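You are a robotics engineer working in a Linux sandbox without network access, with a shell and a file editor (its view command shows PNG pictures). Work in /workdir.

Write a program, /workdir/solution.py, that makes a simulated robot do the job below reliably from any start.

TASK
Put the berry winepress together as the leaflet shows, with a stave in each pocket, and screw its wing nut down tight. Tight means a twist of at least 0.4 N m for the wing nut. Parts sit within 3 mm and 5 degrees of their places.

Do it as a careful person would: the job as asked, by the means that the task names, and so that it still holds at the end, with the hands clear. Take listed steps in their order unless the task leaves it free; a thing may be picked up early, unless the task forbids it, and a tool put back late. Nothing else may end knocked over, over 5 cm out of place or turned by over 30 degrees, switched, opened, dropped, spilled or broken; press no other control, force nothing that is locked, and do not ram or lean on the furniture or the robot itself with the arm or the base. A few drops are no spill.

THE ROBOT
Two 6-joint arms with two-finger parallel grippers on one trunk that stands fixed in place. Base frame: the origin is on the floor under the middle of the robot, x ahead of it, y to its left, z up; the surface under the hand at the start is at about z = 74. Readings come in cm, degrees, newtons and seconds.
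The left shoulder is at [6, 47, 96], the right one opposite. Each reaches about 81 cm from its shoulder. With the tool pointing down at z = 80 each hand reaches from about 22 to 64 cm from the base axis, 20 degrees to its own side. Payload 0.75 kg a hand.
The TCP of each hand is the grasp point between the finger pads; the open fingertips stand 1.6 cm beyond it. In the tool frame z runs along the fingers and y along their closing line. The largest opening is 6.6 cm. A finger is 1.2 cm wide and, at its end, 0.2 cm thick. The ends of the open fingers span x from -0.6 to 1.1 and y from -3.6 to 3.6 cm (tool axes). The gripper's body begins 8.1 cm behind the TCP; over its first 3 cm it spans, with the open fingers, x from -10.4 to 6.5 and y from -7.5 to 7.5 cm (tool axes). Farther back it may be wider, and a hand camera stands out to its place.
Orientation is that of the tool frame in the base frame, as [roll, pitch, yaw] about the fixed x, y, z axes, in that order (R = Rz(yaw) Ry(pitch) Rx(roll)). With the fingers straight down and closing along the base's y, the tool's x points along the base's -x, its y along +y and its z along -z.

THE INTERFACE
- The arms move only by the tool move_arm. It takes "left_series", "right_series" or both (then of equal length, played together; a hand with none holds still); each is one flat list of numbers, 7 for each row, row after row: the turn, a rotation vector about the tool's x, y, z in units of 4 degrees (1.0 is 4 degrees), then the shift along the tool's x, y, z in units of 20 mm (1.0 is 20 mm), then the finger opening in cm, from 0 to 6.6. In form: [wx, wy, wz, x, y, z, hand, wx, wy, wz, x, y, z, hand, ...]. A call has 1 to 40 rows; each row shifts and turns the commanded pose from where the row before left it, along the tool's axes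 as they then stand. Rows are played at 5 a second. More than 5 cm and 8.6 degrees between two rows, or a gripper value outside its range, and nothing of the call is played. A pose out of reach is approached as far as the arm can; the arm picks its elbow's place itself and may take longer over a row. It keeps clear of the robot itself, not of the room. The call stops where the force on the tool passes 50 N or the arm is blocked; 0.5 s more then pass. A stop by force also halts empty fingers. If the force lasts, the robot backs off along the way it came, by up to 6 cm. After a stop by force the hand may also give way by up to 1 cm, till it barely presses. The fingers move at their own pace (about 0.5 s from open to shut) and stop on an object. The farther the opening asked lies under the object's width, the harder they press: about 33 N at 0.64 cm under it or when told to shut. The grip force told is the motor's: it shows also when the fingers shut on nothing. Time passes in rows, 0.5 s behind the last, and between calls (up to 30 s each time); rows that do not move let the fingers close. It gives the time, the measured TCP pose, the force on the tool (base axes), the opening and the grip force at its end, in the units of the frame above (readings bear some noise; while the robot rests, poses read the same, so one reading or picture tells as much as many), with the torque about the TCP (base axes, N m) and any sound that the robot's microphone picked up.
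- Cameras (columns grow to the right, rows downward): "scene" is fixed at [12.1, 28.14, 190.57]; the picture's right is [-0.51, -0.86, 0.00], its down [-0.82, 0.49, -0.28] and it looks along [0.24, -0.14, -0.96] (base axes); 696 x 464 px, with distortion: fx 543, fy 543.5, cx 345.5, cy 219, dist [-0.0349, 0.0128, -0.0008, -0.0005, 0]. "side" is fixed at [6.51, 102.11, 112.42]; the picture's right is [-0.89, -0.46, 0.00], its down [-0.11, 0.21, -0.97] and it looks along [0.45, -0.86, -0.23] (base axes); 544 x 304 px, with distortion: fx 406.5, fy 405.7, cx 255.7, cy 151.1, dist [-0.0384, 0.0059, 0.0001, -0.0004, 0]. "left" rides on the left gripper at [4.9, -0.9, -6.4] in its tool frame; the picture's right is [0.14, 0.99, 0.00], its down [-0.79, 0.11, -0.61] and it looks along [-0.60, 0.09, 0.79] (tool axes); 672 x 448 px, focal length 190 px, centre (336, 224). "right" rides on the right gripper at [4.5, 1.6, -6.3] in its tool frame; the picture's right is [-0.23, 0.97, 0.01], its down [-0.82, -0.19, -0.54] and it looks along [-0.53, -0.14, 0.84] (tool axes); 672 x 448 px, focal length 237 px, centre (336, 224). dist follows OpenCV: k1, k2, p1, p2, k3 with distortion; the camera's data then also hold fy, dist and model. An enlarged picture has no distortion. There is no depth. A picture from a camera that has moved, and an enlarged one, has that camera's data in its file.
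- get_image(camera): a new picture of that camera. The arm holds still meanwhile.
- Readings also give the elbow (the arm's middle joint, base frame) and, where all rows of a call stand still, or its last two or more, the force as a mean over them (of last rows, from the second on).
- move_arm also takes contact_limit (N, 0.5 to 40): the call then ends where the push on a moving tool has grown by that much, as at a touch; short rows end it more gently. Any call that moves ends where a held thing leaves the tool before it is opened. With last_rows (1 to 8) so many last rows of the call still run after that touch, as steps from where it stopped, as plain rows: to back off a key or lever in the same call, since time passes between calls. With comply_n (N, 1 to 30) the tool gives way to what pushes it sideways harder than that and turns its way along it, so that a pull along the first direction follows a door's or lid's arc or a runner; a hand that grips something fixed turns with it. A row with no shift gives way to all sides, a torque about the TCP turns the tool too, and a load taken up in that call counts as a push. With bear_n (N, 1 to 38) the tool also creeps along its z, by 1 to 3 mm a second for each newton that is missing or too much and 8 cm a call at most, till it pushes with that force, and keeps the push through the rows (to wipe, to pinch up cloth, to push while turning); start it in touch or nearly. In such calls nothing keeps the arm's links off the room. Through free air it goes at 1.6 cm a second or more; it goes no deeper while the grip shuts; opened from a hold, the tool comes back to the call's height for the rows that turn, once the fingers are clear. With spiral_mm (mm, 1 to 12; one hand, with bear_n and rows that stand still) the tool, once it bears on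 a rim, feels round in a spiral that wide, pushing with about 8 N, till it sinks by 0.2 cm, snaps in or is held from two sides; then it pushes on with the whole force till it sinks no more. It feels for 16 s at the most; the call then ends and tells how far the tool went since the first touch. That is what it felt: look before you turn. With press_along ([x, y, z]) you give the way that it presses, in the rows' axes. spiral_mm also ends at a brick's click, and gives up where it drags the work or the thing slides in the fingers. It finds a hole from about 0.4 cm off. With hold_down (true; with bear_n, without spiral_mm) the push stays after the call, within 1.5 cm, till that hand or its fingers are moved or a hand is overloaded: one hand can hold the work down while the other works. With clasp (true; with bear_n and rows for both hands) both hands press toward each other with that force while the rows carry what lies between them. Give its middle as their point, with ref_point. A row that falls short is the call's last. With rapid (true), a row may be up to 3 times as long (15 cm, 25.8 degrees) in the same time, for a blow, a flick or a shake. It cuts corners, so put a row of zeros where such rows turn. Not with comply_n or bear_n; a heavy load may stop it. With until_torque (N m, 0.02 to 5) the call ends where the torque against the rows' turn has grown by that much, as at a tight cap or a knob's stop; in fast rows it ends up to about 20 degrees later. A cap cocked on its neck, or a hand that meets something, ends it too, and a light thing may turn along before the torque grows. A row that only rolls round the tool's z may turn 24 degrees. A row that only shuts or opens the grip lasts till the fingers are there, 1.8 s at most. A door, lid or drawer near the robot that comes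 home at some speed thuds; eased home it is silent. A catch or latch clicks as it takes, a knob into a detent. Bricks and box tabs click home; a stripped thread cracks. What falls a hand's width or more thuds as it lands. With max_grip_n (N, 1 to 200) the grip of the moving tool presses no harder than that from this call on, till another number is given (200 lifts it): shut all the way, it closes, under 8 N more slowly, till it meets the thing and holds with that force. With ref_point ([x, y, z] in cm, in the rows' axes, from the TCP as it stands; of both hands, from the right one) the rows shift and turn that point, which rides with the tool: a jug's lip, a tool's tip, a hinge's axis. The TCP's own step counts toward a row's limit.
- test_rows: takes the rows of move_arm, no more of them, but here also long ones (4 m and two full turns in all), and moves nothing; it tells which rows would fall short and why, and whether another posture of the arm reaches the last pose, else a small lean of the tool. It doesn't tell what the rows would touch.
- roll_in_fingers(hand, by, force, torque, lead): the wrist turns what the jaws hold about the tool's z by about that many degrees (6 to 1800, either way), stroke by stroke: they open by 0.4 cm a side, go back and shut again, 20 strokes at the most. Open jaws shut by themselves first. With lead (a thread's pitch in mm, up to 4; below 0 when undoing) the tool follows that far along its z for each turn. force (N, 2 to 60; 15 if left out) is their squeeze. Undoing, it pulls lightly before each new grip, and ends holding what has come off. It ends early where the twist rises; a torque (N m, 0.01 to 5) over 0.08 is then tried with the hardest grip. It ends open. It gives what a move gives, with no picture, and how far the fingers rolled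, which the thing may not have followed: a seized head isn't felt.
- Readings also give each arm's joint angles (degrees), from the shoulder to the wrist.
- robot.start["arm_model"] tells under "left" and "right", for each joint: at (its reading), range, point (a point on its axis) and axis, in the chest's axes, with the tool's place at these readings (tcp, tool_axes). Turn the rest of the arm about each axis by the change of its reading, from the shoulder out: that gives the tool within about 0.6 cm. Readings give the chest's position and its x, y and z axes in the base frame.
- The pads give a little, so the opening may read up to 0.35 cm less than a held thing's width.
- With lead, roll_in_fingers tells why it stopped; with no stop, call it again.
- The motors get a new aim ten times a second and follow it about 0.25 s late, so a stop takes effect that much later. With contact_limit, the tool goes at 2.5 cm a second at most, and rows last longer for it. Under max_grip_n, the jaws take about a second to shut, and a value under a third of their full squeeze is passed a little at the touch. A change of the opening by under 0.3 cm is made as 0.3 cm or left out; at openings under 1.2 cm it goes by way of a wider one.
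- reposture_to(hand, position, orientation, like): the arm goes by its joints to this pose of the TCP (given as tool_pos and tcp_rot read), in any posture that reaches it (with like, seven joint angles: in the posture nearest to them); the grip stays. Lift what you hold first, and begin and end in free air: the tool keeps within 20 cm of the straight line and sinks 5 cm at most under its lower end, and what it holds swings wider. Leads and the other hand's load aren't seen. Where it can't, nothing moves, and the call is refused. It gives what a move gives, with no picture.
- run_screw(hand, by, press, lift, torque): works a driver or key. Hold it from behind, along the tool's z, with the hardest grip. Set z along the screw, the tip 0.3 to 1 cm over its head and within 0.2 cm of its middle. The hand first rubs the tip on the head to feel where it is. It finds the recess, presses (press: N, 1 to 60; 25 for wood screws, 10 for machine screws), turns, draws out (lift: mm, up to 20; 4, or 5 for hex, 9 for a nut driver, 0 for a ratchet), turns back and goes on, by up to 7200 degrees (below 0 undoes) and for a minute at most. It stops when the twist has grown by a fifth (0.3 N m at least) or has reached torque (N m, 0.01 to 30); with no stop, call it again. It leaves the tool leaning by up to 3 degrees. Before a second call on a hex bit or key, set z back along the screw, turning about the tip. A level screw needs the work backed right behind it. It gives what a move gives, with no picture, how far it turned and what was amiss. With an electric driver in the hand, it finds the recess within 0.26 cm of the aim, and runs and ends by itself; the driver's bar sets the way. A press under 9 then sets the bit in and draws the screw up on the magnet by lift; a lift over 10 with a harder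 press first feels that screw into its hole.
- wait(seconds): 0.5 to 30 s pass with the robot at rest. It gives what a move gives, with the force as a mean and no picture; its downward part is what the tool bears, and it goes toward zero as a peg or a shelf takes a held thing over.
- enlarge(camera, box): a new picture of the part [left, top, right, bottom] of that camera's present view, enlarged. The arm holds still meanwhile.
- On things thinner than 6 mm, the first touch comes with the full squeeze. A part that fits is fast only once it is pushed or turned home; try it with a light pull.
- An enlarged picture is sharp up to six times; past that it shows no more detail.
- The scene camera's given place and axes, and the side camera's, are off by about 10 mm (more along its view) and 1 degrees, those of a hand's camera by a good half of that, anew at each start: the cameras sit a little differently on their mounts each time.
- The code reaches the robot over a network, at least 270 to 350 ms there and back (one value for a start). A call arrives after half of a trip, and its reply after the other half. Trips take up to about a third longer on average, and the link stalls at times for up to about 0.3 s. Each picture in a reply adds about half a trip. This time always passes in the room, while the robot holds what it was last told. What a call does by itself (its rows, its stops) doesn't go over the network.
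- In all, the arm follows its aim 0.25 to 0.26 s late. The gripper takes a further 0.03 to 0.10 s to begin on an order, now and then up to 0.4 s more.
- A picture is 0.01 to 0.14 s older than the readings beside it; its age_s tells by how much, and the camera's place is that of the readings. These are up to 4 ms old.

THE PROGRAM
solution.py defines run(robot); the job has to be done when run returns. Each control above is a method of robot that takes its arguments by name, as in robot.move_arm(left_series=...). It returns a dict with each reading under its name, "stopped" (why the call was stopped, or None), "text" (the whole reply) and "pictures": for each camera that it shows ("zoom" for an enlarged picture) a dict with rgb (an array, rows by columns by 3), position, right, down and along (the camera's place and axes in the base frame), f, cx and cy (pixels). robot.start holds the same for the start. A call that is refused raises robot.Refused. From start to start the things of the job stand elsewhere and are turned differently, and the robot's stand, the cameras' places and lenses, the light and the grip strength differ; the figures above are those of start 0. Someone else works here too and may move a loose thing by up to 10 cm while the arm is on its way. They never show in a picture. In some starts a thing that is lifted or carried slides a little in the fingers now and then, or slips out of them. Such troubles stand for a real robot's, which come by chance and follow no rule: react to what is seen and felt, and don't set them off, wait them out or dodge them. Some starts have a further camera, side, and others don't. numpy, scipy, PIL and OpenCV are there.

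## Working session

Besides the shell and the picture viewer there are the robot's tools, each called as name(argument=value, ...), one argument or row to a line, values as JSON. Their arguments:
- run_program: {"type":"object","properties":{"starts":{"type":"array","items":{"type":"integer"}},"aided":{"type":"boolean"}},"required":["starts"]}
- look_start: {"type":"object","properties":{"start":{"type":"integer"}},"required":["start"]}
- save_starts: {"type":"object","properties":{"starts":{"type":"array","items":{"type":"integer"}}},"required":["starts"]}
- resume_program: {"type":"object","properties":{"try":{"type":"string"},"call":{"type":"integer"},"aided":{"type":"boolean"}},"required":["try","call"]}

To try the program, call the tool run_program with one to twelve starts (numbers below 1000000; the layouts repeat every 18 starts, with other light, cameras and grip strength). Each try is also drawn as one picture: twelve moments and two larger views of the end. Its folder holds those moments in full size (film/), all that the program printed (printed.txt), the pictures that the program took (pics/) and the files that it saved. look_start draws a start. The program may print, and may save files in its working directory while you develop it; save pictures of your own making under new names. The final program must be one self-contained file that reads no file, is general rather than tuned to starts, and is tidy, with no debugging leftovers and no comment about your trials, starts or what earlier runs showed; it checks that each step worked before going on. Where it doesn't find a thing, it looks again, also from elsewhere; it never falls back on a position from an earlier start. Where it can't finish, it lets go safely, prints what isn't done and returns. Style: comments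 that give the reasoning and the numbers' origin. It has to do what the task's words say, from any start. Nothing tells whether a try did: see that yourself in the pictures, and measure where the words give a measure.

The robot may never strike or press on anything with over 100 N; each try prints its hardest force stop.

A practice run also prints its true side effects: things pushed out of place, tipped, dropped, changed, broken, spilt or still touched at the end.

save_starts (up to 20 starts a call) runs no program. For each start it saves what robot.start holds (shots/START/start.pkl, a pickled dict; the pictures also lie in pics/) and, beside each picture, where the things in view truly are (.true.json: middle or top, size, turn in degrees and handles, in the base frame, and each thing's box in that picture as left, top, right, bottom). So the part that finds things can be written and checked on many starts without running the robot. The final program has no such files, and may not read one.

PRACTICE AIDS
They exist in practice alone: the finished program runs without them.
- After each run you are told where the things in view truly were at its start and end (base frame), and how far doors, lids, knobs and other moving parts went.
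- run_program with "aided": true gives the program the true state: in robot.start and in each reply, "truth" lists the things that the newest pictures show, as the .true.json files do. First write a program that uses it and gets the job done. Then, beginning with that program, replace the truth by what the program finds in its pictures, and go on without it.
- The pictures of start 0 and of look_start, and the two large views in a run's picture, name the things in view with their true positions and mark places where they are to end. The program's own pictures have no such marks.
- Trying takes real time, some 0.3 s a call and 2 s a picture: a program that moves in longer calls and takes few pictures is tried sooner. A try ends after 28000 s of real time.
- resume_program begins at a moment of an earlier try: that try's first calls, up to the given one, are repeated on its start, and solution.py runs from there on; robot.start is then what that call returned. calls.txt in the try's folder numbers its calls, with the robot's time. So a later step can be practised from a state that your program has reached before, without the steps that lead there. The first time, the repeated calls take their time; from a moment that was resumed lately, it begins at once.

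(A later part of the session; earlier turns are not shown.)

View /tmp/m0.png

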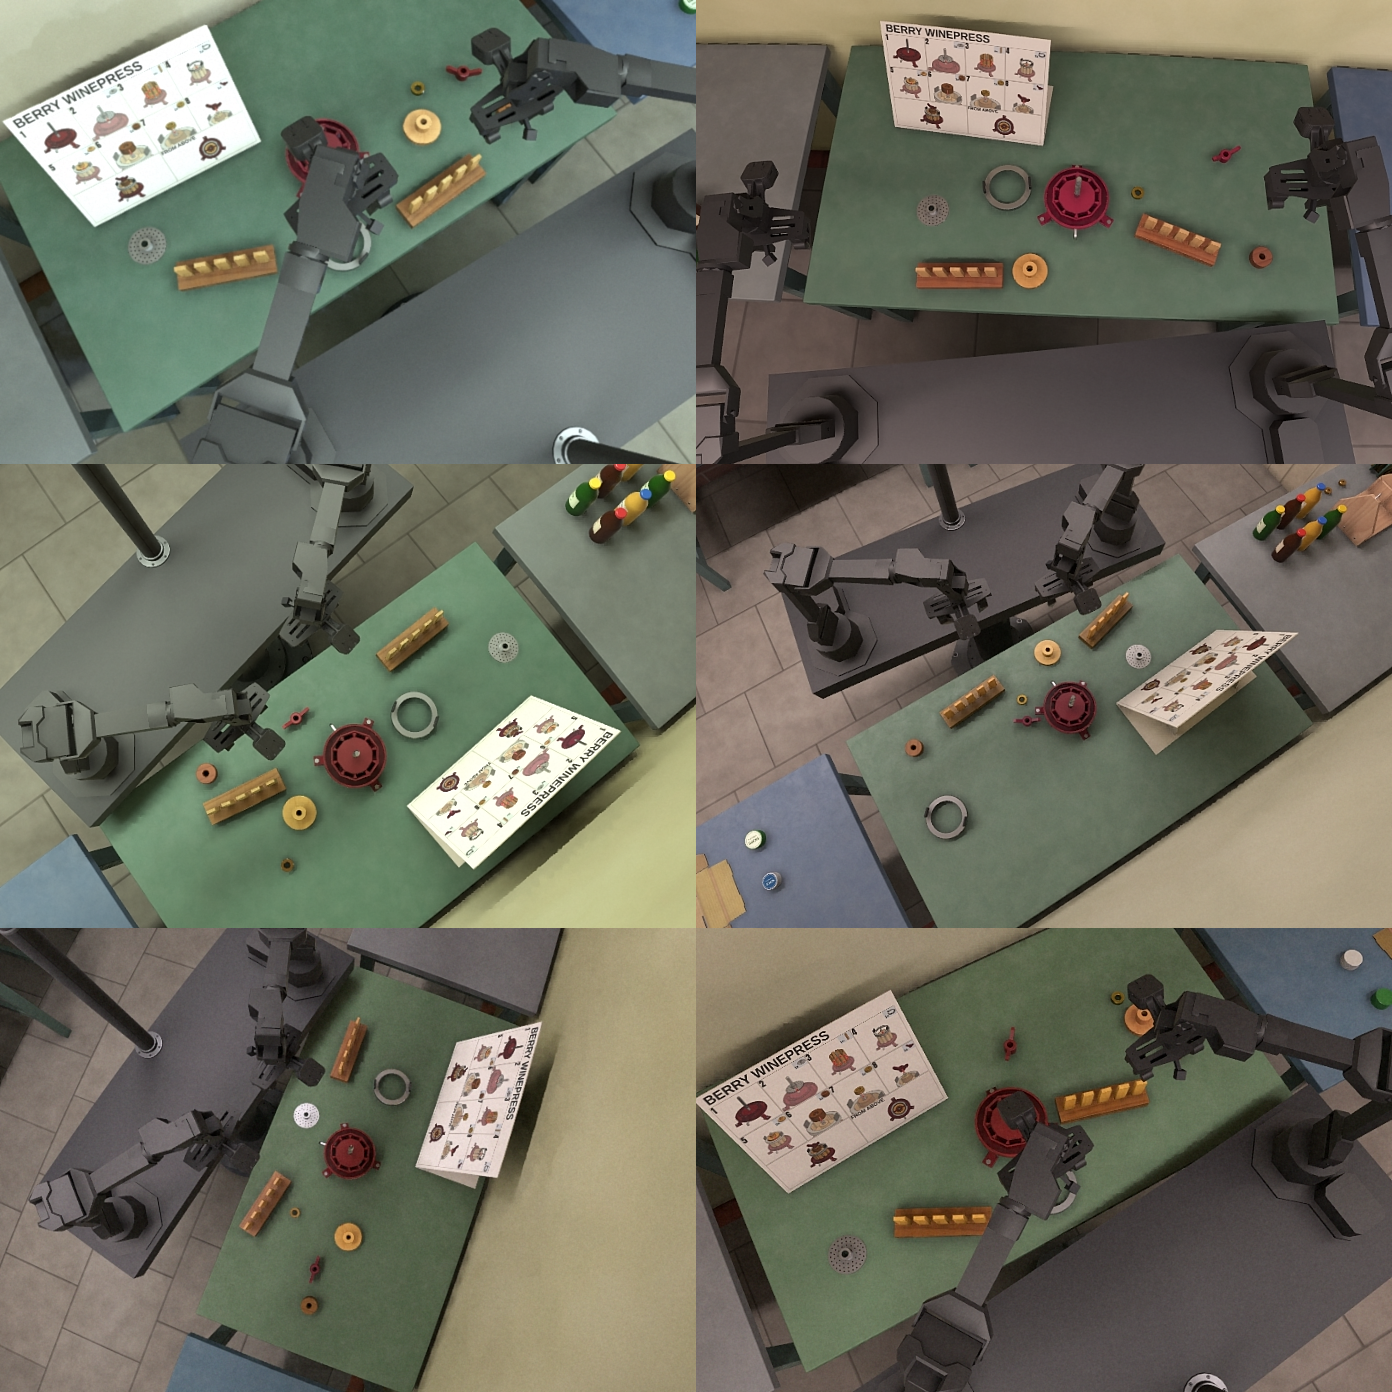

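View /tmp/m1.png

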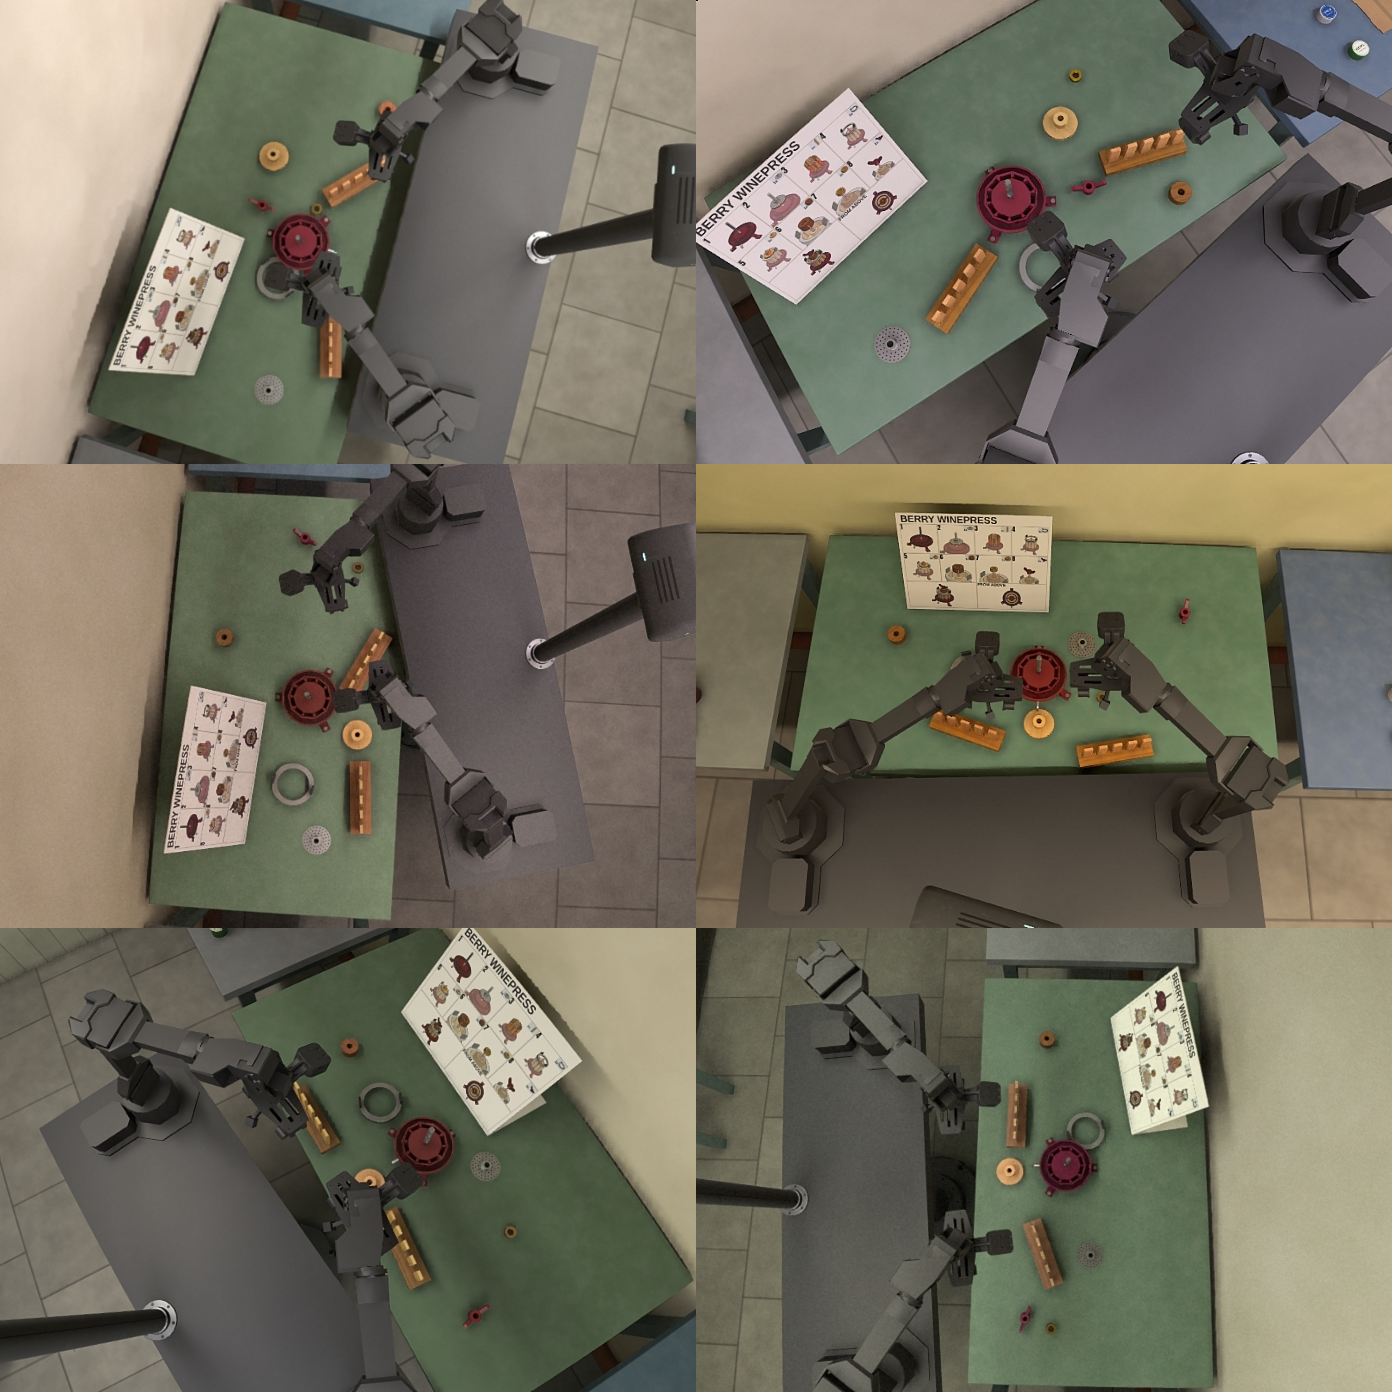

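View /tmp/m2.png

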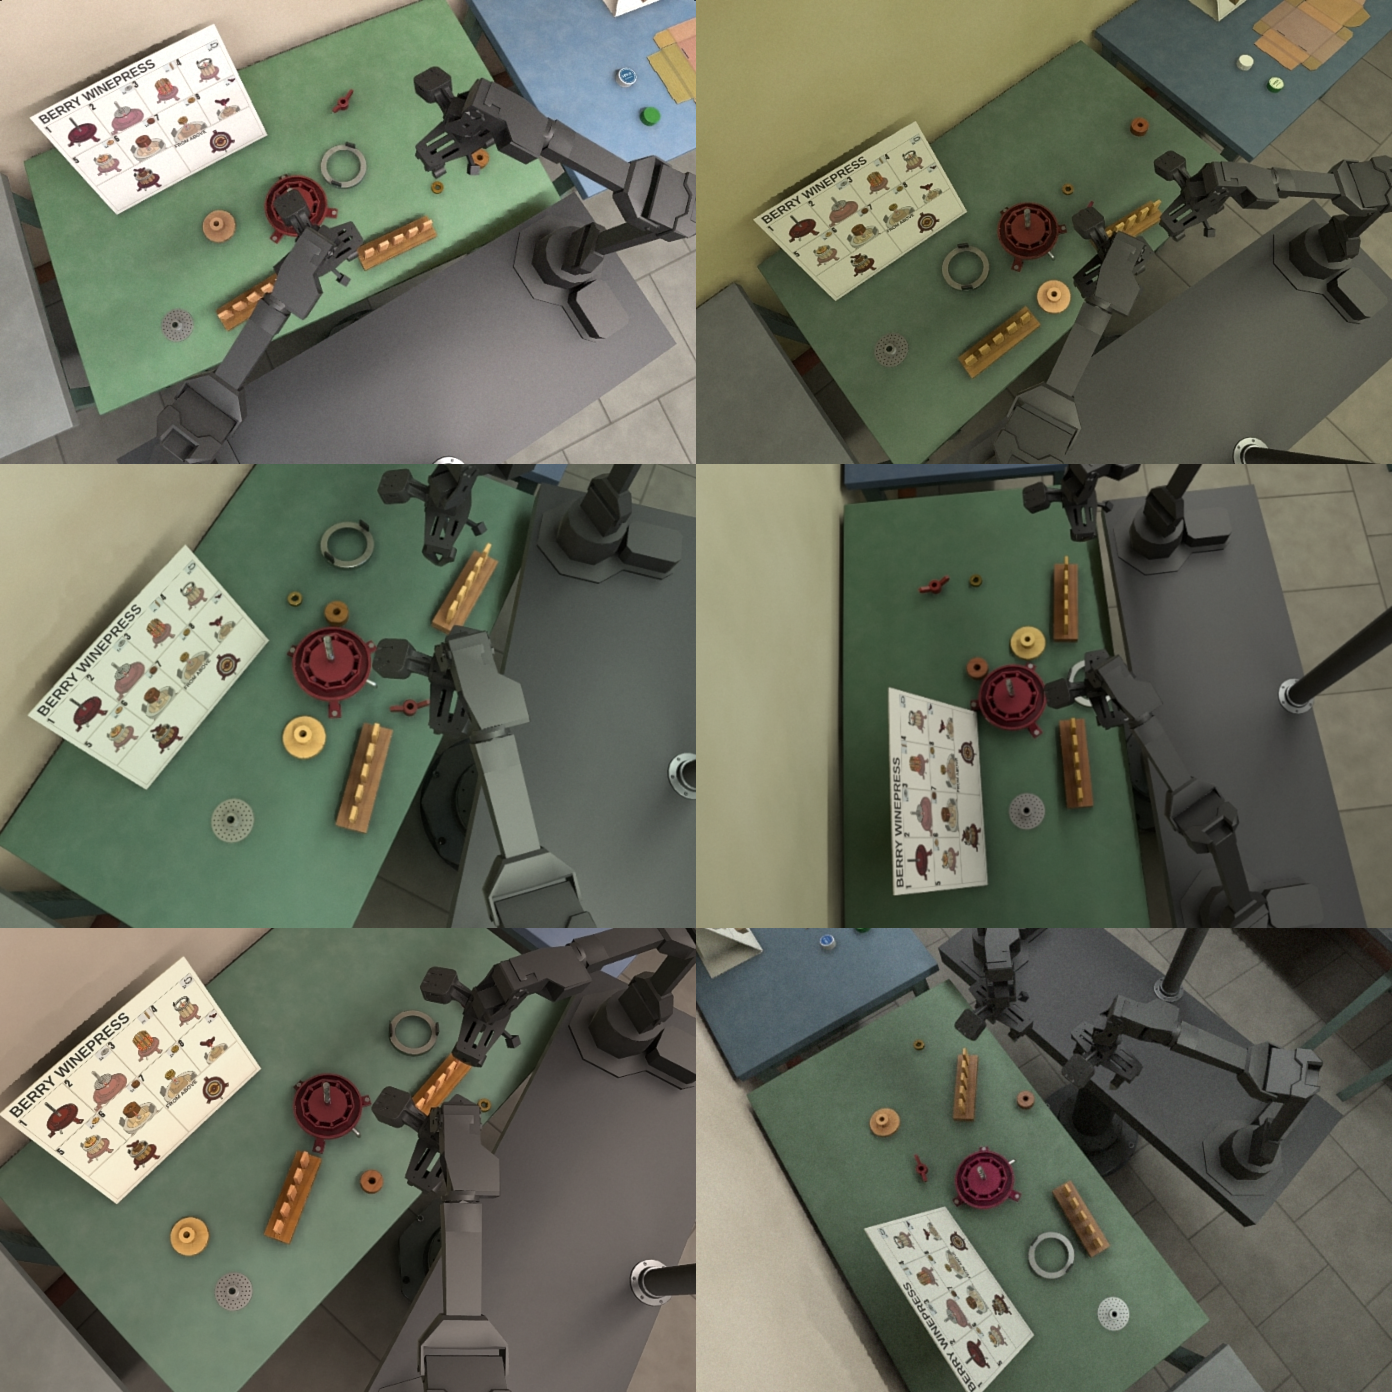

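```bash
cd /workdir; cat > /tmp/a.py <<'E'
import pickle, json, numpy as np
from scipy.spatial.transform import Rotation as Ro
np.set_printoptions(precision=2,suppress=True,linewidth=200)
for i in range(18):
    s=pickle.load(open(f'shots/{i}/start.pkl','rb'))
    p=s['pictures']
    print(i,'scene',p['scene']['position'],p['scene']['f'],p['scene']['rgb'].shape[:2],'side' in p and p['side']['position'], s['chest position'])
    for h in ['left','right']:
        R=Ro.from_euler('xyz',s[h+'_tcp_rot'],degrees=True).as_matrix()
        c=p[h]
        print('   ',h[0],s[h+'_tool_pos'],R.T@(c['position']-s[h+'_tool_pos']),R.T@c['along'],R.T@c['right'],c['f'],c['rgb'].shape[:2],c.get('dist'))
E
python3 /tmp/a.py
```

```text
0 scene [ 12.1   28.14 190.57] 543.0 (464, 696) [  6.51 102.11 112.42] [-0.0, 0.01, 95.99]
    l [30.72, 17.66, 112.63] [ 4.9  -0.81 -6.33] [-0.6   0.09  0.79] [ 0.14  0.99 -0.  ] 189.5 (448, 672) None
    r [32.53, -14.0, 105.61] [ 4.39  1.57 -6.29] [-0.53 -0.14  0.84] [-0.24  0.97  0.01] 237.2 (448, 672) None
1 scene [  9.73   0.88 193.87] 519.7 (464, 696) [ -2.86  85.43 115.13] [0.01, -0.0, 96.0]
    l [39.53, 47.09, 103.64] [ 5.27 -1.23 -6.42] [-0.61  0.13  0.78] [0.25 0.97 0.04] 219.5 (448, 672) None
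    r [35.58, -42.39, 114.15] [ 5.42  0.91 -6.67] [-0.62 -0.17  0.76] [-0.24  0.97  0.02] 198.5 (448, 672) None
2 scene [ 55.07 -13.92 226.79] 586.7 (464, 696) [ 10.31  94.05 128.68] [0.01, 0.01, 96.0]
    l [27.72, 8.66, 105.19] [ 5.18 -0.63 -6.43] [-0.57  0.15  0.81] [ 0.2   0.98 -0.04] 223.7 (448, 672) None
    r [31.47, -16.27, 105.3] [ 4.95  0.89 -6.19] [-0.52 -0.16  0.84] [-0.29  0.96 -0.  ] 225.3 (448, 672) None
3 scene [ 73.62 -14.19 198.83] 404.4 (464, 696) [-17.81  85.36 138.82] [-0.02, 0.01, 96.01]
    l [32.33, 14.56, 106.26] [ 5.15 -1.46 -6.41] [-0.53  0.1   0.84] [0.3  0.95 0.08] 230.0 (448, 672) None
    r [26.88, -10.93, 106.27] [ 5.28  0.72 -6.29] [-0.57 -0.19  0.8 ] [-0.23  0.97  0.07] 192.4 (448, 672) None
4 scene [ 56.15 -10.45 198.71] 394.8 (464, 696) [  9.93 -95.8  126.67] [0.01, -0.01, 95.99]
    l [27.61, 9.03, 109.99] [ 4.88 -1.67 -6.18] [-0.64  0.13  0.75] [0.23 0.97 0.02] 214.3 (448, 672) None
    r [26.37, -12.04, 110.98] [ 5.09  1.51 -6.17] [-0.56 -0.12  0.82] [-0.31  0.95 -0.08] 206.0 (448, 672) None
5 scene [ 13.92  18.09 193.92] 537.1 (464, 696) [ 28.03 100.97 114.2 ] [0.01, -0.01, 96.0]
    l [28.64, 4.8, 106.76] [ 4.78 -1.21 -6.53] [-0.57  0.22  0.79] [ 0.35  0.94 -0.  ] 191.1 (448, 672) None
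    r [34.59, -23.54, 106.93] [ 4.96  0.77 -6.65] [-0.52 -0.1   0.85] [-0.19  0.98  0.  ] 237.8 (448, 672) None
6 scene [ 29.46  26.59 226.66] 542.6 (464, 696) [-26.48 -53.45 129.8 ] [0.0, 0.01, 96.0]
    l [32.39, 26.59, 110.82] [ 5.09 -1.36 -6.53] [-0.61  0.15  0.78] [0.3  0.95 0.05] 187.7 (448, 672) None
    r [28.11, -7.1, 107.15] [ 5.27  1.2  -6.68] [-0.54 -0.19  0.82] [-0.33  0.94 -0.  ] 220.3 (448, 672) None
7 scene [ 25.13  15.48 192.61] 511.8 (464, 696) [ 15.21  88.24 129.43] [0.01, -0.01, 96.0]
    l [28.89, 2.74, 105.5] [ 5.19 -0.82 -6.24] [-0.62  0.1   0.78] [ 0.16  0.99 -0.  ] 228.0 (448, 672) None
    r [34.76, -31.13, 112.4] [ 4.83  1.22 -6.45] [-0.64 -0.18  0.75] [-0.32  0.95 -0.04] 217.6 (448, 672) None
8 scene [ 37.56  15.05 231.18] 530.3 (464, 696) [ 18.98  92.56 124.55] [-0.02, 0.0, 96.0]
    l [28.24, 6.66, 110.02] [ 4.49 -0.98 -6.14] [-0.51  0.15  0.85] [ 0.19  0.98 -0.05] 221.0 (448, 672) None
    r [35.74, -21.77, 105.99] [ 5.1   1.75 -6.63] [-0.65 -0.13  0.75] [-0.23  0.97 -0.03] 225.4 (448, 672) None
9 scene [-12.33  -6.7  224.84] 600.8 (464, 696) [   0.18 -101.87  119.5 ] [0.0, 0.01, 96.0]
    l [29.02, 1.44, 104.97] [ 4.55 -1.15 -6.35] [-0.62  0.21  0.76] [ 0.22  0.97 -0.09] 212.0 (448, 672) None
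    r [27.16, -22.81, 116.34] [ 5.77  1.07 -6.76] [-0.55 -0.12  0.83] [-0.23  0.97 -0.01] 187.9 (448, 672) None
10 scene [ 19.   -19.95 188.06] 449.2 (464, 696) [ 17.71 115.69 143.77] [-0.01, -0.0, 96.0]
    l [26.01, 12.98, 111.2] [ 5.35 -1.39 -6.36] [-0.54  0.16  0.83] [ 0.18  0.98 -0.07] 218.3 (448, 672) None
    r [26.92, -10.87, 105.99] [ 4.92  1.37 -6.22] [-0.57 -0.22  0.79] [-0.29  0.95  0.06] 204.4 (448, 672) None
11 scene [ 49.13 -10.84 195.35] 396.5 (464, 696) [ 15.22  90.18 131.48] [-0.01, 0.01, 95.99]
    l [31.78, 15.67, 104.6] [ 4.62 -0.48 -6.26] [-0.53  0.15  0.83] [0.29 0.96 0.02] 207.2 (448, 672) None
    r [31.66, -15.81, 104.65] [ 5.1   1.75 -6.14] [-0.52 -0.16  0.84] [-0.23  0.97  0.04] 231.4 (448, 672) None
12 scene [ 13.99   4.44 188.78] 474.6 (464, 696) [ 17.67 -95.62 120.52] [-0.0, 0.02, 96.0]
    l [28.96, 1.72, 104.27] [ 4.96 -0.81 -6.4 ] [-0.64  0.18  0.75] [0.29 0.96 0.01] 204.0 (448, 672) None
    r [32.15, -26.83, 112.81] [ 4.72  1.85 -6.42] [-0.62 -0.18  0.77] [-0.33  0.94 -0.05] 234.9 (448, 672) None
13 scene [ 13.82  34.59 194.01] 443.5 (464, 696) [ 25.01 106.23 128.33] [0.0, 0.02, 96.0]
    l [27.06, 10.52, 109.31] [ 5.4  -1.63 -6.57] [-0.54  0.21  0.82] [ 0.23  0.97 -0.1 ] 233.7 (448, 672) None
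    r [27.25, -9.88, 109.42] [ 4.74  1.66 -6.31] [-0.53 -0.1   0.84] [-0.23  0.97 -0.03] 227.4 (448, 672) None
14 scene [ 32.3   34.4  187.49] 554.4 (464, 696) [ 31.77  91.23 123.98] [-0.02, -0.0, 95.99]
    l [28.39, 6.05, 108.74] [ 5.04 -1.23 -6.34] [-0.59  0.09  0.81] [0.27 0.96 0.09] 214.1 (448, 672) None
    r [35.6, -22.02, 106.35] [ 5.11  1.45 -6.28] [-0.53 -0.17  0.83] [-0.33  0.94 -0.01] 201.6 (448, 672) None
15 scene [ 41.12  32.46 222.79] 600.8 (464, 696) [  2.84 -97.7  120.15] [0.02, 0.01, 96.0]
    l [29.03, 1.28, 106.04] [ 4.41 -1.17 -6.3 ] [-0.65  0.11  0.75] [0.28 0.96 0.1 ] 214.0 (448, 672) None
    r [27.94, -36.41, 111.22] [ 5.05  1.31 -6.41] [-0.64 -0.15  0.75] [-0.2   0.98  0.03] 200.5 (448, 672) None
16 scene [ 29.64  32.91 188.24] 534.9 (464, 696) [ 27.91  90.48 134.43] [0.01, 0.0, 96.01]
    l [28.18, 6.87, 105.04] [ 5.19 -1.45 -6.47] [-0.61  0.23  0.76] [ 0.24  0.97 -0.1 ] 192.6 (448, 672) None
    r [31.78, -15.58, 105.17] [ 4.65  1.01 -6.5 ] [-0.65 -0.12  0.75] [-0.22  0.98 -0.03] 222.7 (448, 672) None
17 scene [ 66.9   27.86 191.7 ] 424.7 (464, 696) [ 21.02  99.05 123.92] [-0.0, -0.01, 96.0]
    l [27.13, 10.39, 109.16] [ 4.65 -0.8  -6.34] [-0.58  0.22  0.79] [ 0.27  0.96 -0.07] 221.8 (448, 672) None
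    r [32.38, -14.36, 105.45] [ 5.15  0.96 -6.31] [-0.52 -0.12  0.85] [-0.32  0.94 -0.06] 219.9 (448, 672) None
```

```bash
cd /workdir; cat > solution.py <<'E'
import pickle, numpy as np
def run(robot):
    out=[]
    print(robot.start.get('truth'))
    for cam,box in [('scene',[175,15,365,150]),('scene',[185,30,275,100]),('scene',[265,40,355,120]),('scene',[195,90,345,150]),('scene',[335,160,425,240]),
       ('scene',[280,160,345,215]),('scene',[210,185,265,230]),('scene',[215,245,360,295]),('scene',[425,135,555,205]),('scene',[435,205,585,275])]:
        r=robot.enlarge(camera=cam,box=box); out.append(r)
        print({k:(v if k!='rgb' else v.shape) for k,v in r['pictures']['zoom'].items()})
    print(r['text']); print(r.keys())
    pickle.dump(out,open('zooms.pkl','wb'))
E
```

```text
(no output)
```

run_program(
  starts=[1],
  aided=true,
)

```text
start 1: the program ran to its end; ended at 4 s after 10 calls; force stops 0; side effects: none; picture: runs/002_start1/film.png
truly, at the start (base frame, cm): stave middle [37.8, 27.4, 78.8], turned 85.0 degrees; stave middle [37.5, 23.6, 78.8], turned 85.0 degrees; stave middle [37.2, 19.7, 78.8], turned -97.0 degrees; stave middle [36.8, 15.9, 78.8], turned 85.0 degrees; stave middle [36.5, 12.1, 78.8], turned 85.0 degrees; stave middle [44.5, -25.7, 78.8], turned 62.0 degrees; stave middle [42.7, -29.1, 78.8], turned 62.0 degrees; stave middle [40.9, -32.5, 78.8], turned 62.0 degrees; stave middle [39.2, -35.9, 78.8], turned 62.0 degrees; stave middle [37.4, -39.3, 78.8], turned -116.0 degrees; drain disc middle [54.4, 26.0, 75.1], turned 180.0 degrees; pressing plate middle [36.9, 3.3, 75.9], turned 47.0 degrees; spacer block middle [34.7, -52.1, 75.5], turned -76.0 degrees; thrust collar middle [54.0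, -24.8, 74.8], turned -112.0 degrees; hoop middle [58.4, 7.2, 75.9], turned 90.0 degrees; wing nut middle [61.8, -48.5, 75.8], turned -71.0 degrees
truly, at the end (base frame, cm): stave middle [37.8, 27.4, 78.8], turned 85.0 degrees; stave middle [37.5, 23.6, 78.8], turned 85.0 degrees; stave middle [37.2, 19.7, 78.8], turned -97.0 degrees; stave middle [36.8, 15.9, 78.8], turned 85.0 degrees; stave middle [36.5, 12.1, 78.8], turned 85.0 degrees; stave middle [44.5, -25.7, 78.8], turned 62.0 degrees; stave middle [42.7, -29.1, 78.8], turned 62.0 degrees; stave middle [40.9, -32.5, 78.8], turned 62.0 degrees; stave middle [39.2, -35.9, 78.8], turned 62.0 degrees; stave middle [37.4, -39.3, 78.8], turned -116.0 degrees; drain disc middle [54.4, 26.0, 75.1], turned 180.0 degrees; pressing plate middle [36.9, 3.3, 75.9], turned 47.0 degrees; spacer block middle [34.7, -52.1, 75.5], turned -76.0 degrees; thrust collar middle [54.0, -24.8, 74.8], turned -112.0 degrees; hoop middle [58.4, 7.2, 75.9], turned 90.0 degrees; wing nut middle [61.8, -48.5, 75.8], turned -71.0 degrees
ge_s': 0.066, 'rgb': (460, 696, 3)}
{'position': array([  9.73,   0.88, 193.87]), 'right': array([-0.1088, -0.9941,  0.    ]), 'down': array([-0.9547,  0.1045, -0.2785]), 'along': array([ 0.2769, -0.0303, -0.9604]), 'f': 3240.5, 'cx': 1186.7, 'cy': 1287.2, 'age_s': 0.039, 'rgb': (460, 696, 3)}
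{'position': array([  9.73,   0.88, 193.87]), 'right': array([-0.1088, -0.9941,  0.    ]), 'down': array([-0.9547,  0.1045, -0.2785]), 'along': array([ 0.2769, -0.0303, -0.9604]), 'f': 2900.1, 'cx': 642.8, 'cy': 1085.5, 'age_s': 0.089, 'rgb': (460, 696, 3)}
{'position': array([  9.73,   0.88, 193.87]), 'right': array([-0.1088, -0.9941,  0.    ]), 'down': array([-0.9547,  0.1045, -0.2785]), 'along': array([ 0.2769, -0.0303, -0.9604]), 'f': 2370.5, 'cx': 774.0, 'cy': 744.9, 'age_s': 0.062, 'rgb': (460, 696, 3)}
{'position': array([  9.73,   0.88, 193.87]), 'right': array([-0.1088, -0.9941,  0.    ]), 'down': array([-0.9547,  0.1045, -0.2785]), 'along': array([ 0.2769, -0.0303, -0.9604]), 'f': 2983.2, 'cx': 244.5, 'cy': 413.0, 'age_s': 0.045, 'rgb': (460, 696, 3)}
{'position': array([  9.73,   0.88, 193.87]), 'right': array([-0.1088, -0.9941,  0.    ]), 'down': array([-0.9547,  0.1045, -0.2785]), 'along': array([ 0.2769, -0.0303, -0.9604]), 'f': 4329.2, 'cx': 762.4, 'cy': 600.1, 'age_s': 0.075, 'rgb': (460, 696, 3)}
{'position': array([  9.73,   0.88, 193.87]), 'right': array([-0.1088, -0.9941,  0.    ]), 'down': array([-0.9547,  0.1045, -0.2785]), 'along': array([ 0.2769, -0.0303, -0.9604]), 'f': 5274.4, 'cx': 1620.0, 'cy': 479.4, 'age_s': 0.048, 'rgb': (460, 696, 3)}
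{'position': array([  9.73,   0.88, 193.87]), 'right': array([-0.1088, -0.9941,  0.    ]), 'down': array([-0.9547,  0.1045, -0.2785]), 'along': array([ 0.2769, -0.0303, -0.9604]), 'f': 2475.0, 'cx': 706.0, 'cy': 47.7, 'age_s': 0.087, 'rgb': (460, 696, 3)}
{'position': array([  9.73,   0.88, 193.87]), 'right': array([-0.1088, -0.9941,  0.    ]), 'down': array([-0.9547,  0.1045, -0.2785]), 'along': array([ 0.2769, -0.0303, -0.9604]), 'f': 2716.3, 'cx': -329.7, 'cy': 557.0, 'age_s': 0.051, 'rgb': (460, 696, 3)}
{'position': array([  9.73,   0.88, 193.87]), 'right': array([-0.1088, -0.9941,  0.    ]), 'down': array([-0.9547,  0.1045, -0.2785]), 'along': array([ 0.2769, -0.0303, -0.9604]), 'f': 2348.8, 'cx': -330.1, 'cy': 192.9, 'age_s': 0.09, 'rgb': (460, 696, 3)}
4.52 times; it has an f, cx and cy of its own
dict_keys(['stopped', 'text', '4.52 times; it has an f, cx and cy of its own', 'truth', 'pictures'])
```

```bash
cd /workdir; ls -R runs | head -70; cat runs/002_start1/calls.txt; cat > mont.py <<'E'
import sys
from PIL import Image
def mont(files,out,cols=2,scale=1.0):
    ims=[Image.open(f).convert('RGB') if isinstance(f,str) else Image.fromarray(f) for f in files]
    if scale!=1: ims=[i.resize((int(i.width*scale),int(i.height*scale)),Image.LANCZOS) for i in ims]
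    w=max(i.width for i in ims);h=max(i.height for i in ims)
    rows=(len(ims)+cols-1)//cols
    im=Image.new('RGB',(w*cols,h*rows))
    for j,i in enumerate(ims): im.paste(i,((j%cols)*w,(j//cols)*h))
    im.save(out)
if __name__=='__main__':
    mont(sys.argv[4:],sys.argv[1],int(sys.argv[2]),float(sys.argv[3]))
E
python3 mont.py /tmp/a.png 2 1 $(ls runs/002_start1/pics/*zoom*.png | head -4);python3 mont.py /tmp/b.png 2 1 $(ls runs/002_start1/pics/*zoom*.png | tail -6)
```

```text
runs:
002_start1

runs/002_start1:
calls.txt
film
film.png
pics
printed.txt
solution.py
zooms.pkl

runs/002_start1/film:
00_0s.png
01_0s.png
02_0s.png
03_0s.png
04_0s.png
05_0s.png
06_4s.png
07_4s.png
08_4s.png
09_4s.png
10_4s.png
11_4s.png

runs/002_start1/pics:
000_left.json
000_left.png
000_right.json
000_right.png
000_scene.json
000_scene.png
000_side.json
000_side.png
001_zoom.json
001_zoom.png
002_zoom.json
002_zoom.png
003_zoom.json
003_zoom.png
004_zoom.json
004_zoom.png
005_zoom.json
005_zoom.png
006_zoom.json
006_zoom.png
007_zoom.json
007_zoom.png
008_zoom.json
008_zoom.png
009_zoom.json
009_zoom.png
010_zoom.json
010_zoom.png
1 0.2 s enlarge
2 0.6 s enlarge
3 1.1 s enlarge
4 1.5 s enlarge
5 2.0 s enlarge
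6 2.4 s enlarge
7 2.8 s enlarge
8 3.3 s enlarge
9 3.7 s enlarge
10 4.2 s enlarge
```

View /tmp/a.png

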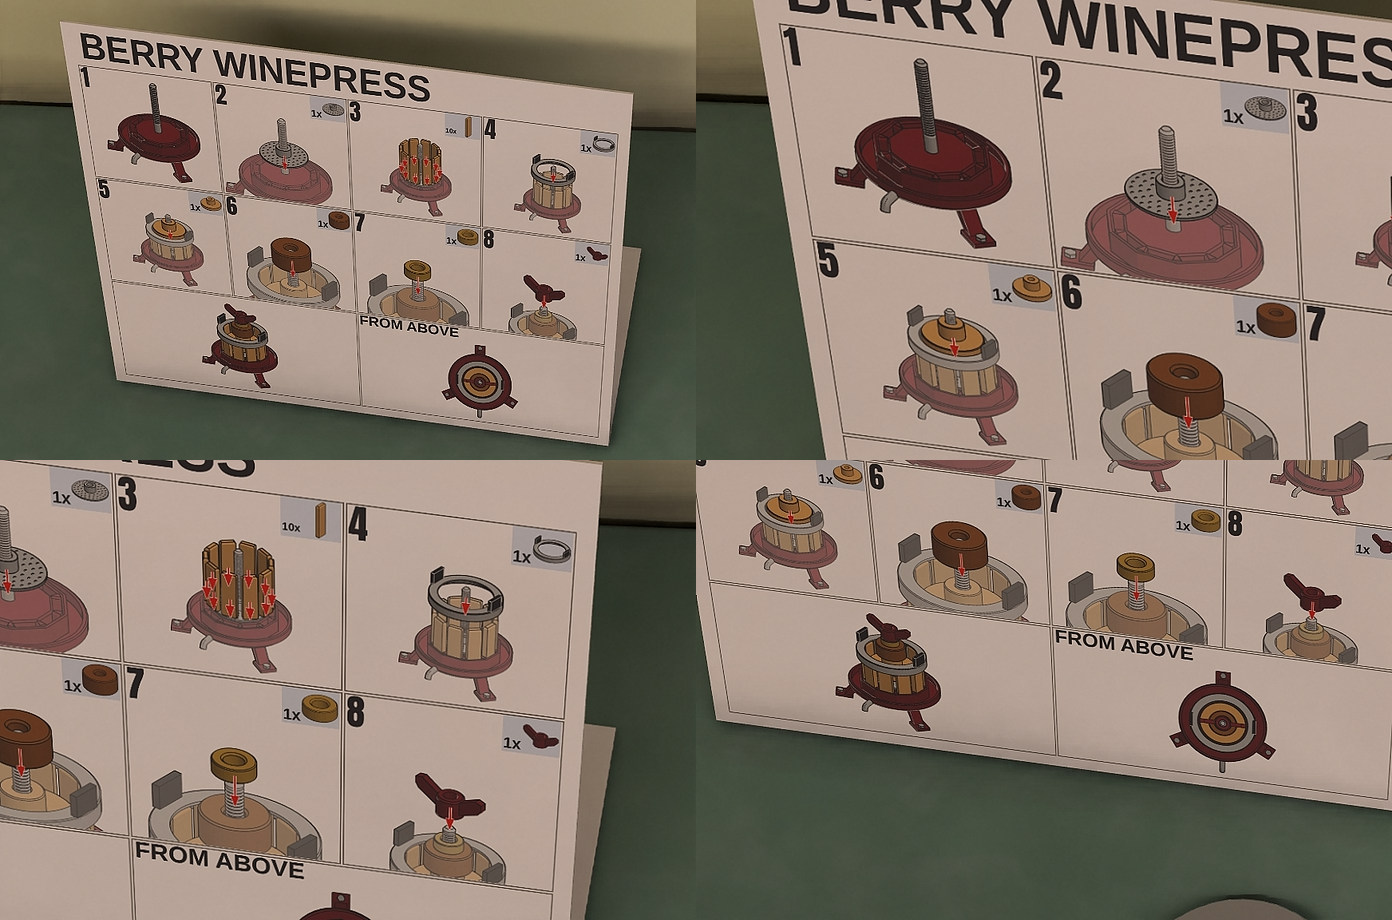

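View /tmp/b.png

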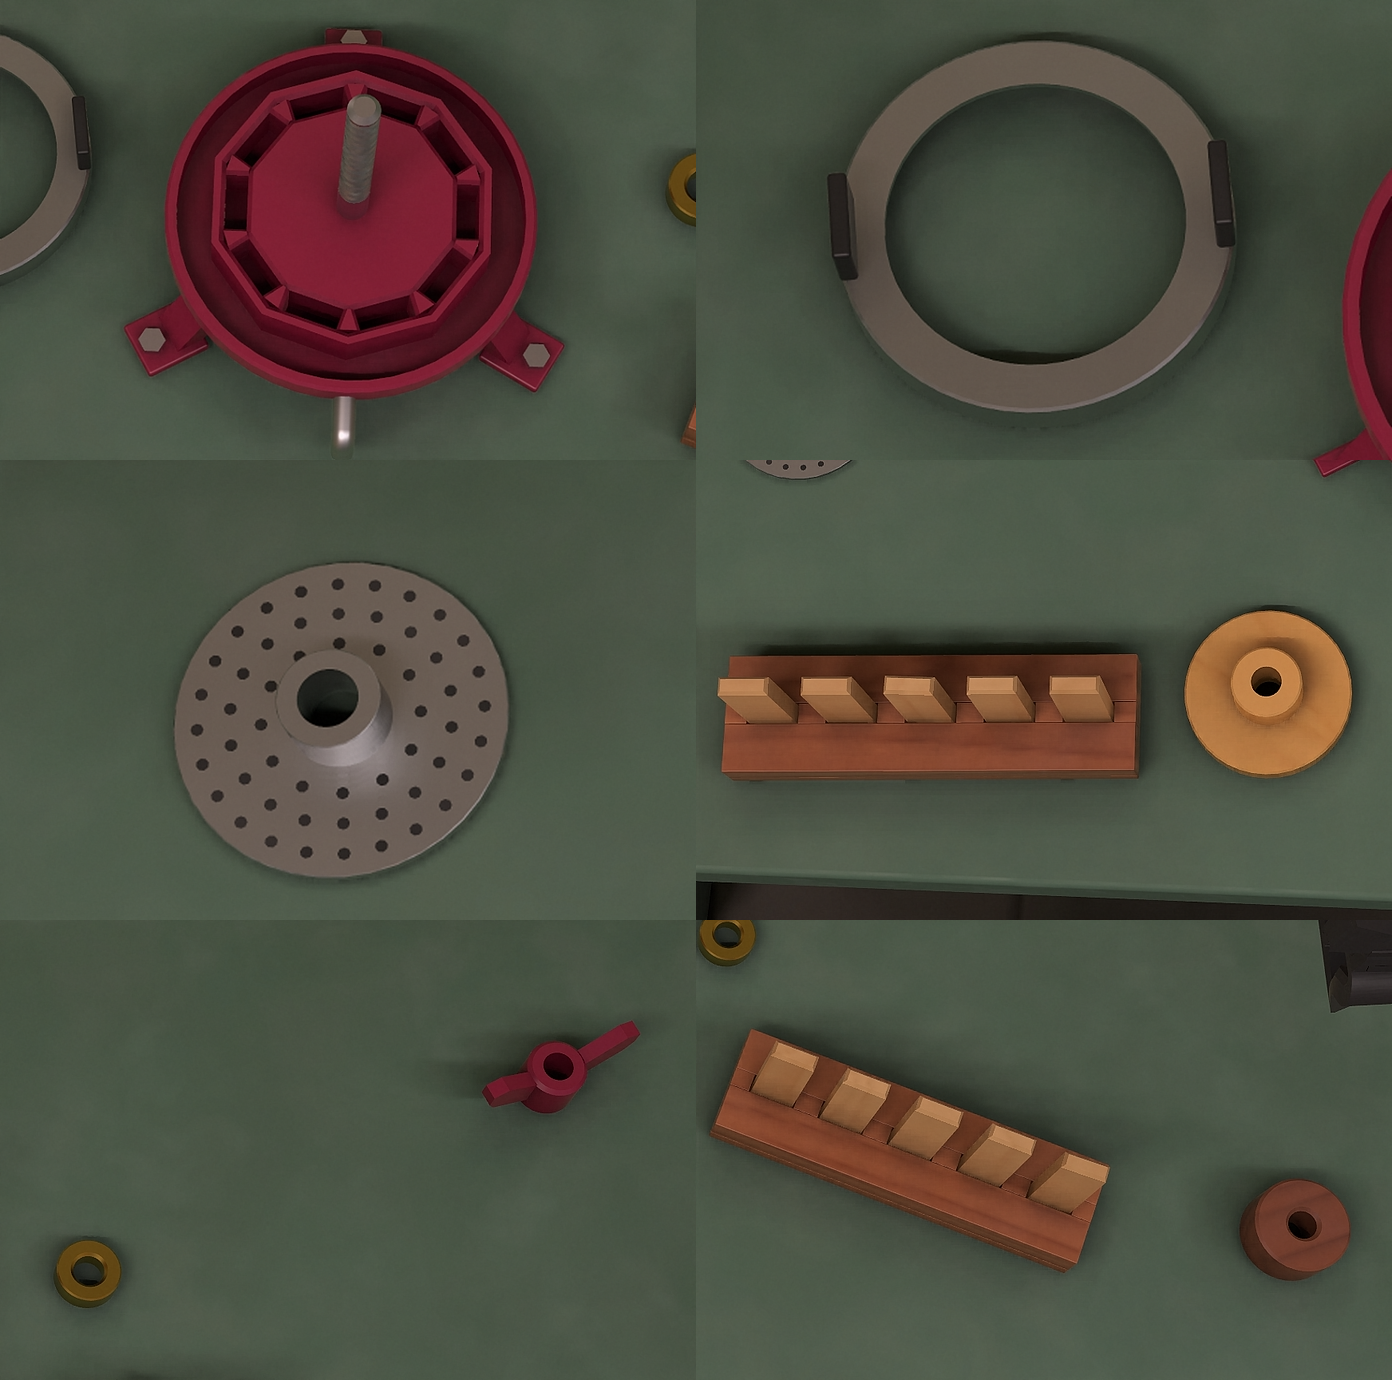

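```bash
cd /workdir; cat > solution.py <<'E'
import pickle, numpy as np, time, os, sys
def proj(c,P):
    d=np.asarray(P,float)-c['position']; z=d@c['along']
    return np.array([c['cx']+c['f']*(d@c['right'])/z, c['cy']+c['f']*(d@c['down'])/z])
def run(robot):
    out=[]
    print(os.getcwd(), sys.version, os.cpu_count())
    pts=[[50.5,-9.5,80],[37.2,19.7,78],[40.9,-32.5,78],[54.4,26,75],[36.9,3.3,76],[34.7,-52.1,75],[54,-24.8,75],[58.4,7.2,76],[61.8,-48.5,76]]
    for cam in ['side','scene']:
        c=robot.start['pictures'][cam]; H,W=c['rgb'].shape[:2]
        for p in pts:
            u=proj(c,p); w,h=W/6/2,H/6/2
            if cam=='side' and p is pts[0]: w*=1.3;h*=1.3
            t=time.time()
            box=[int(u[0]-w),int(u[1]-h),int(u[0]+w),int(u[1]+h)]
            try:
                r=robot.enlarge(camera=cam,box=box); out.append(r)
                print(box,r['text'],r['pictures']['zoom']['rgb'].shape,time.time()-t)
            except robot.Refused as e: print(box,e)
    r=robot.move_arm(left_series=[0,0,0,0,-1,0,6.6]*10); print(r['text']); print(r.keys(), r['pictures'].keys())
    r=robot.wait(seconds=0.5); print(r['text'])
    r=robot.get_image(camera='left'); print(r['text']); print(r.keys(), r['pictures'].keys()); out.append(r)
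    r=robot.enlarge(camera='left',box=[168,112,504,336]); print(r['text']); out.append(r);print({k:(v if k!='rgb' else v.shape) for k,v in r['pictures']['zoom'].items()})
    r=robot.enlarge(camera='left',box=[0,0,672,448]); print(r['text']); out.append(r);print({k:(v if k!='rgb' else v.shape) for k,v in r['pictures']['zoom'].items()})
    r=robot.enlarge(camera='left',box=[300,100,350,300]); print(r['text']); out.append(r);print({k:(v if k!='rgb' else v.shape) for k,v in r['pictures']['zoom'].items()})
    r=robot.test_rows(left_series=[0,0,0,-10,-10,0,6.6]*3); print(r)
    pickle.dump(out,open('zooms.pkl','wb'))
E
```

```text
(no output)
```

run_program(
  starts=[1],
  aided=true,
)

```text
start 1: the program ran to its end; ended at 14 s after 25 calls; force stops 0; side effects: none; picture: runs/003_start1/film.png
truly, at the start (base frame, cm): stave middle [37.8, 27.4, 78.8], turned 85.0 degrees; stave middle [37.5, 23.6, 78.8], turned 85.0 degrees; stave middle [37.2, 19.7, 78.8], turned -97.0 degrees; stave middle [36.8, 15.9, 78.8], turned 85.0 degrees; stave middle [36.5, 12.1, 78.8], turned 85.0 degrees; stave middle [44.5, -25.7, 78.8], turned 62.0 degrees; stave middle [42.7, -29.1, 78.8], turned 62.0 degrees; stave middle [40.9, -32.5, 78.8], turned 62.0 degrees; stave middle [39.2, -35.9, 78.8], turned 62.0 degrees; stave middle [37.4, -39.3, 78.8], turned -116.0 degrees; drain disc middle [54.4, 26.0, 75.1], turned 180.0 degrees; pressing plate middle [36.9, 3.3, 75.9], turned 47.0 degrees; spacer block middle [34.7, -52.1, 75.5], turned -76.0 degrees; thrust collar middle [54.0, -24.8, 74.8], turned -112.0 degrees; hoop middle [58.4, 7.2, 75.9], turned 90.0 degrees; wing nut middle [61.8, -48.5, 75.8], turned -71.0 degrees
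truly, at the end (base frame, cm): stave middle [37.8, 27.4, 78.8], turned 85.0 degrees; stave middle [37.5, 23.6, 78.8], turned 85.0 degrees; stave middle [37.2, 19.7, 78.8], turned -97.0 degrees; stave middle [36.8, 15.9, 78.8], turned 85.0 degrees; stave middle [36.5, 12.1, 78.8], turned 85.0 degrees; stave middle [44.5, -25.7, 78.8], turned 62.0 degrees; stave middle [42.7, -29.1, 78.8], turned 62.0 degrees; stave middle [40.9, -32.5, 78.8], turned 62.0 degrees; stave middle [39.2, -35.9, 78.8], turned 62.0 degrees; stave middle [37.4, -39.3, 78.8], turned -116.0 degrees; drain disc middle [54.4, 26.0, 75.1], turned 180.0 degrees; pressing plate middle [36.9, 3.3, 75.9], turned 47.0 degrees; spacer block middle [34.7, -52.1, 75.5], turned -76.0 degrees; thrust collar middle [54.0, -24.8, 74.8], turned -112.0 degrees; hoop middle [58.4, 7.2, 75.9], turned 90.0 degrees; wing nut middle [61.8, -48.5, 75.8], turned -71.0 degrees
.7, 'cx': 360.6, 'cy': 277.8, 'age_s': 0.032, 'rgb': (448, 672, 3)}
{'stopped': None, 'text': 'left hand would fall short: row 1, 2, 3 (row 1: the arm is stretched; short by 13.2 cm and 0.0 degrees; no clear posture reaches the last pose from here)', 'left hand would fall short': 'row 1, 2, 3 (row 1: the arm is stretched; short by 13.2 cm and 0.0 degrees; no clear posture reaches the last pose from here)', 'truth': [{'name': 'stave', 'centre': [37.8, 27.4, 78.8], 'size': [2.3, 0.9, 7.7], 'yaw': 85.0, 'tilt': 0, 'foot_top_z': [75.0, 82.7]}, {'name': 'stave', 'centre': [37.5, 23.6, 78.8], 'size': [2.3, 0.9, 7.7], 'yaw': 85.0, 'tilt': 0, 'foot_top_z': [75.0, 82.7]}, {'name': 'stave', 'centre': [37.2, 19.7, 78.8], 'size': [2.3, 0.9, 7.7], 'yaw': -97.0, 'tilt': 0, 'foot_top_z': [75.0, 82.7]}, {'name': 'stave', 'centre': [36.8, 15.9, 78.8], 'size': [2.3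, 0.9, 7.7], 'yaw': 85.0, 'tilt': 0, 'foot_top_z': [75.0, 82.7]}, {'name': 'stave', 'centre': [36.5, 12.1, 78.8], 'size': [2.3, 0.9, 7.7], 'yaw': 85.0, 'tilt': 0, 'foot_top_z': [75.0, 82.7]}, {'name': 'stave', 'centre': [44.5, -25.7, 78.8], 'size': [2.3, 0.9, 7.7], 'yaw': 62.0, 'tilt': 0, 'foot_top_z': [75.0, 82.7]}, {'name': 'stave', 'centre': [42.7, -29.1, 78.8], 'size': [2.3, 0.9, 7.7], 'yaw': 62.0, 'tilt': 0, 'foot_top_z': [75.0, 82.7]}, {'name': 'stave', 'centre': [40.9, -32.5, 78.8], 'size': [2.3, 0.9, 7.7], 'yaw': 62.0, 'tilt': 0, 'foot_top_z': [75.0, 82.7]}, {'name': 'stave', 'centre': [39.2, -35.9, 78.8], 'size': [2.3, 0.9, 7.7], 'yaw': 62.0, 'tilt': 0, 'foot_top_z': [75.0, 82.7]}, {'name': 'stave', 'centre': [37.4, -39.3, 78.8], 'size': [2.3, 0.9, 7.7], 'yaw': -116.0, 'tilt': 0, 'foot_top_z': [75.0, 82.7]}, {'name': 'drain disc', 'centre': [54.4, 26.0, 75.1], 'size': [8.1, 8.1, 1.7], 'yaw': 180.0, 'tilt': 0, 'foot_top_z': [74.2, 75.9]}, {'name': 'pressing plate', 'centre': [36.9, 3.3, 75.9], 'size': [8.2, 8.2, 3.5], 'yaw': 47.0, 'tilt': 0, 'foot_top_z': [74.2, 77.7]}, {'name': 'spacer block', 'centre': [34.7, -52.1, 75.5], 'size': [5.0, 5.0, 2.5], 'yaw': -76.0, 'tilt': 0, 'foot_top_z': [74.2, 76.7]}, {'name': 'thrust collar', 'centre': [54.0, -24.8, 74.8], 'size': [3.1, 3.1, 1.2], 'yaw': -112.0, 'tilt': 0, 'foot_top_z': [74.2, 75.4]}, {'name': 'hoop', 'centre': [58.4, 7.2, 75.9], 'size': [11.8, 11.8, 3.5], 'yaw': 90.0, 'tilt': 0, 'foot_top_z': [74.2, 77.7]}, {'name': 'wing nut', 'centre': [61.8, -48.5, 75.8], 'size': [8.1, 2.9, 3.3], 'yaw': -71.0, 'tilt': 0, 'foot_top_z': [74.2, 77.5]}], 'pictures': {}}
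```

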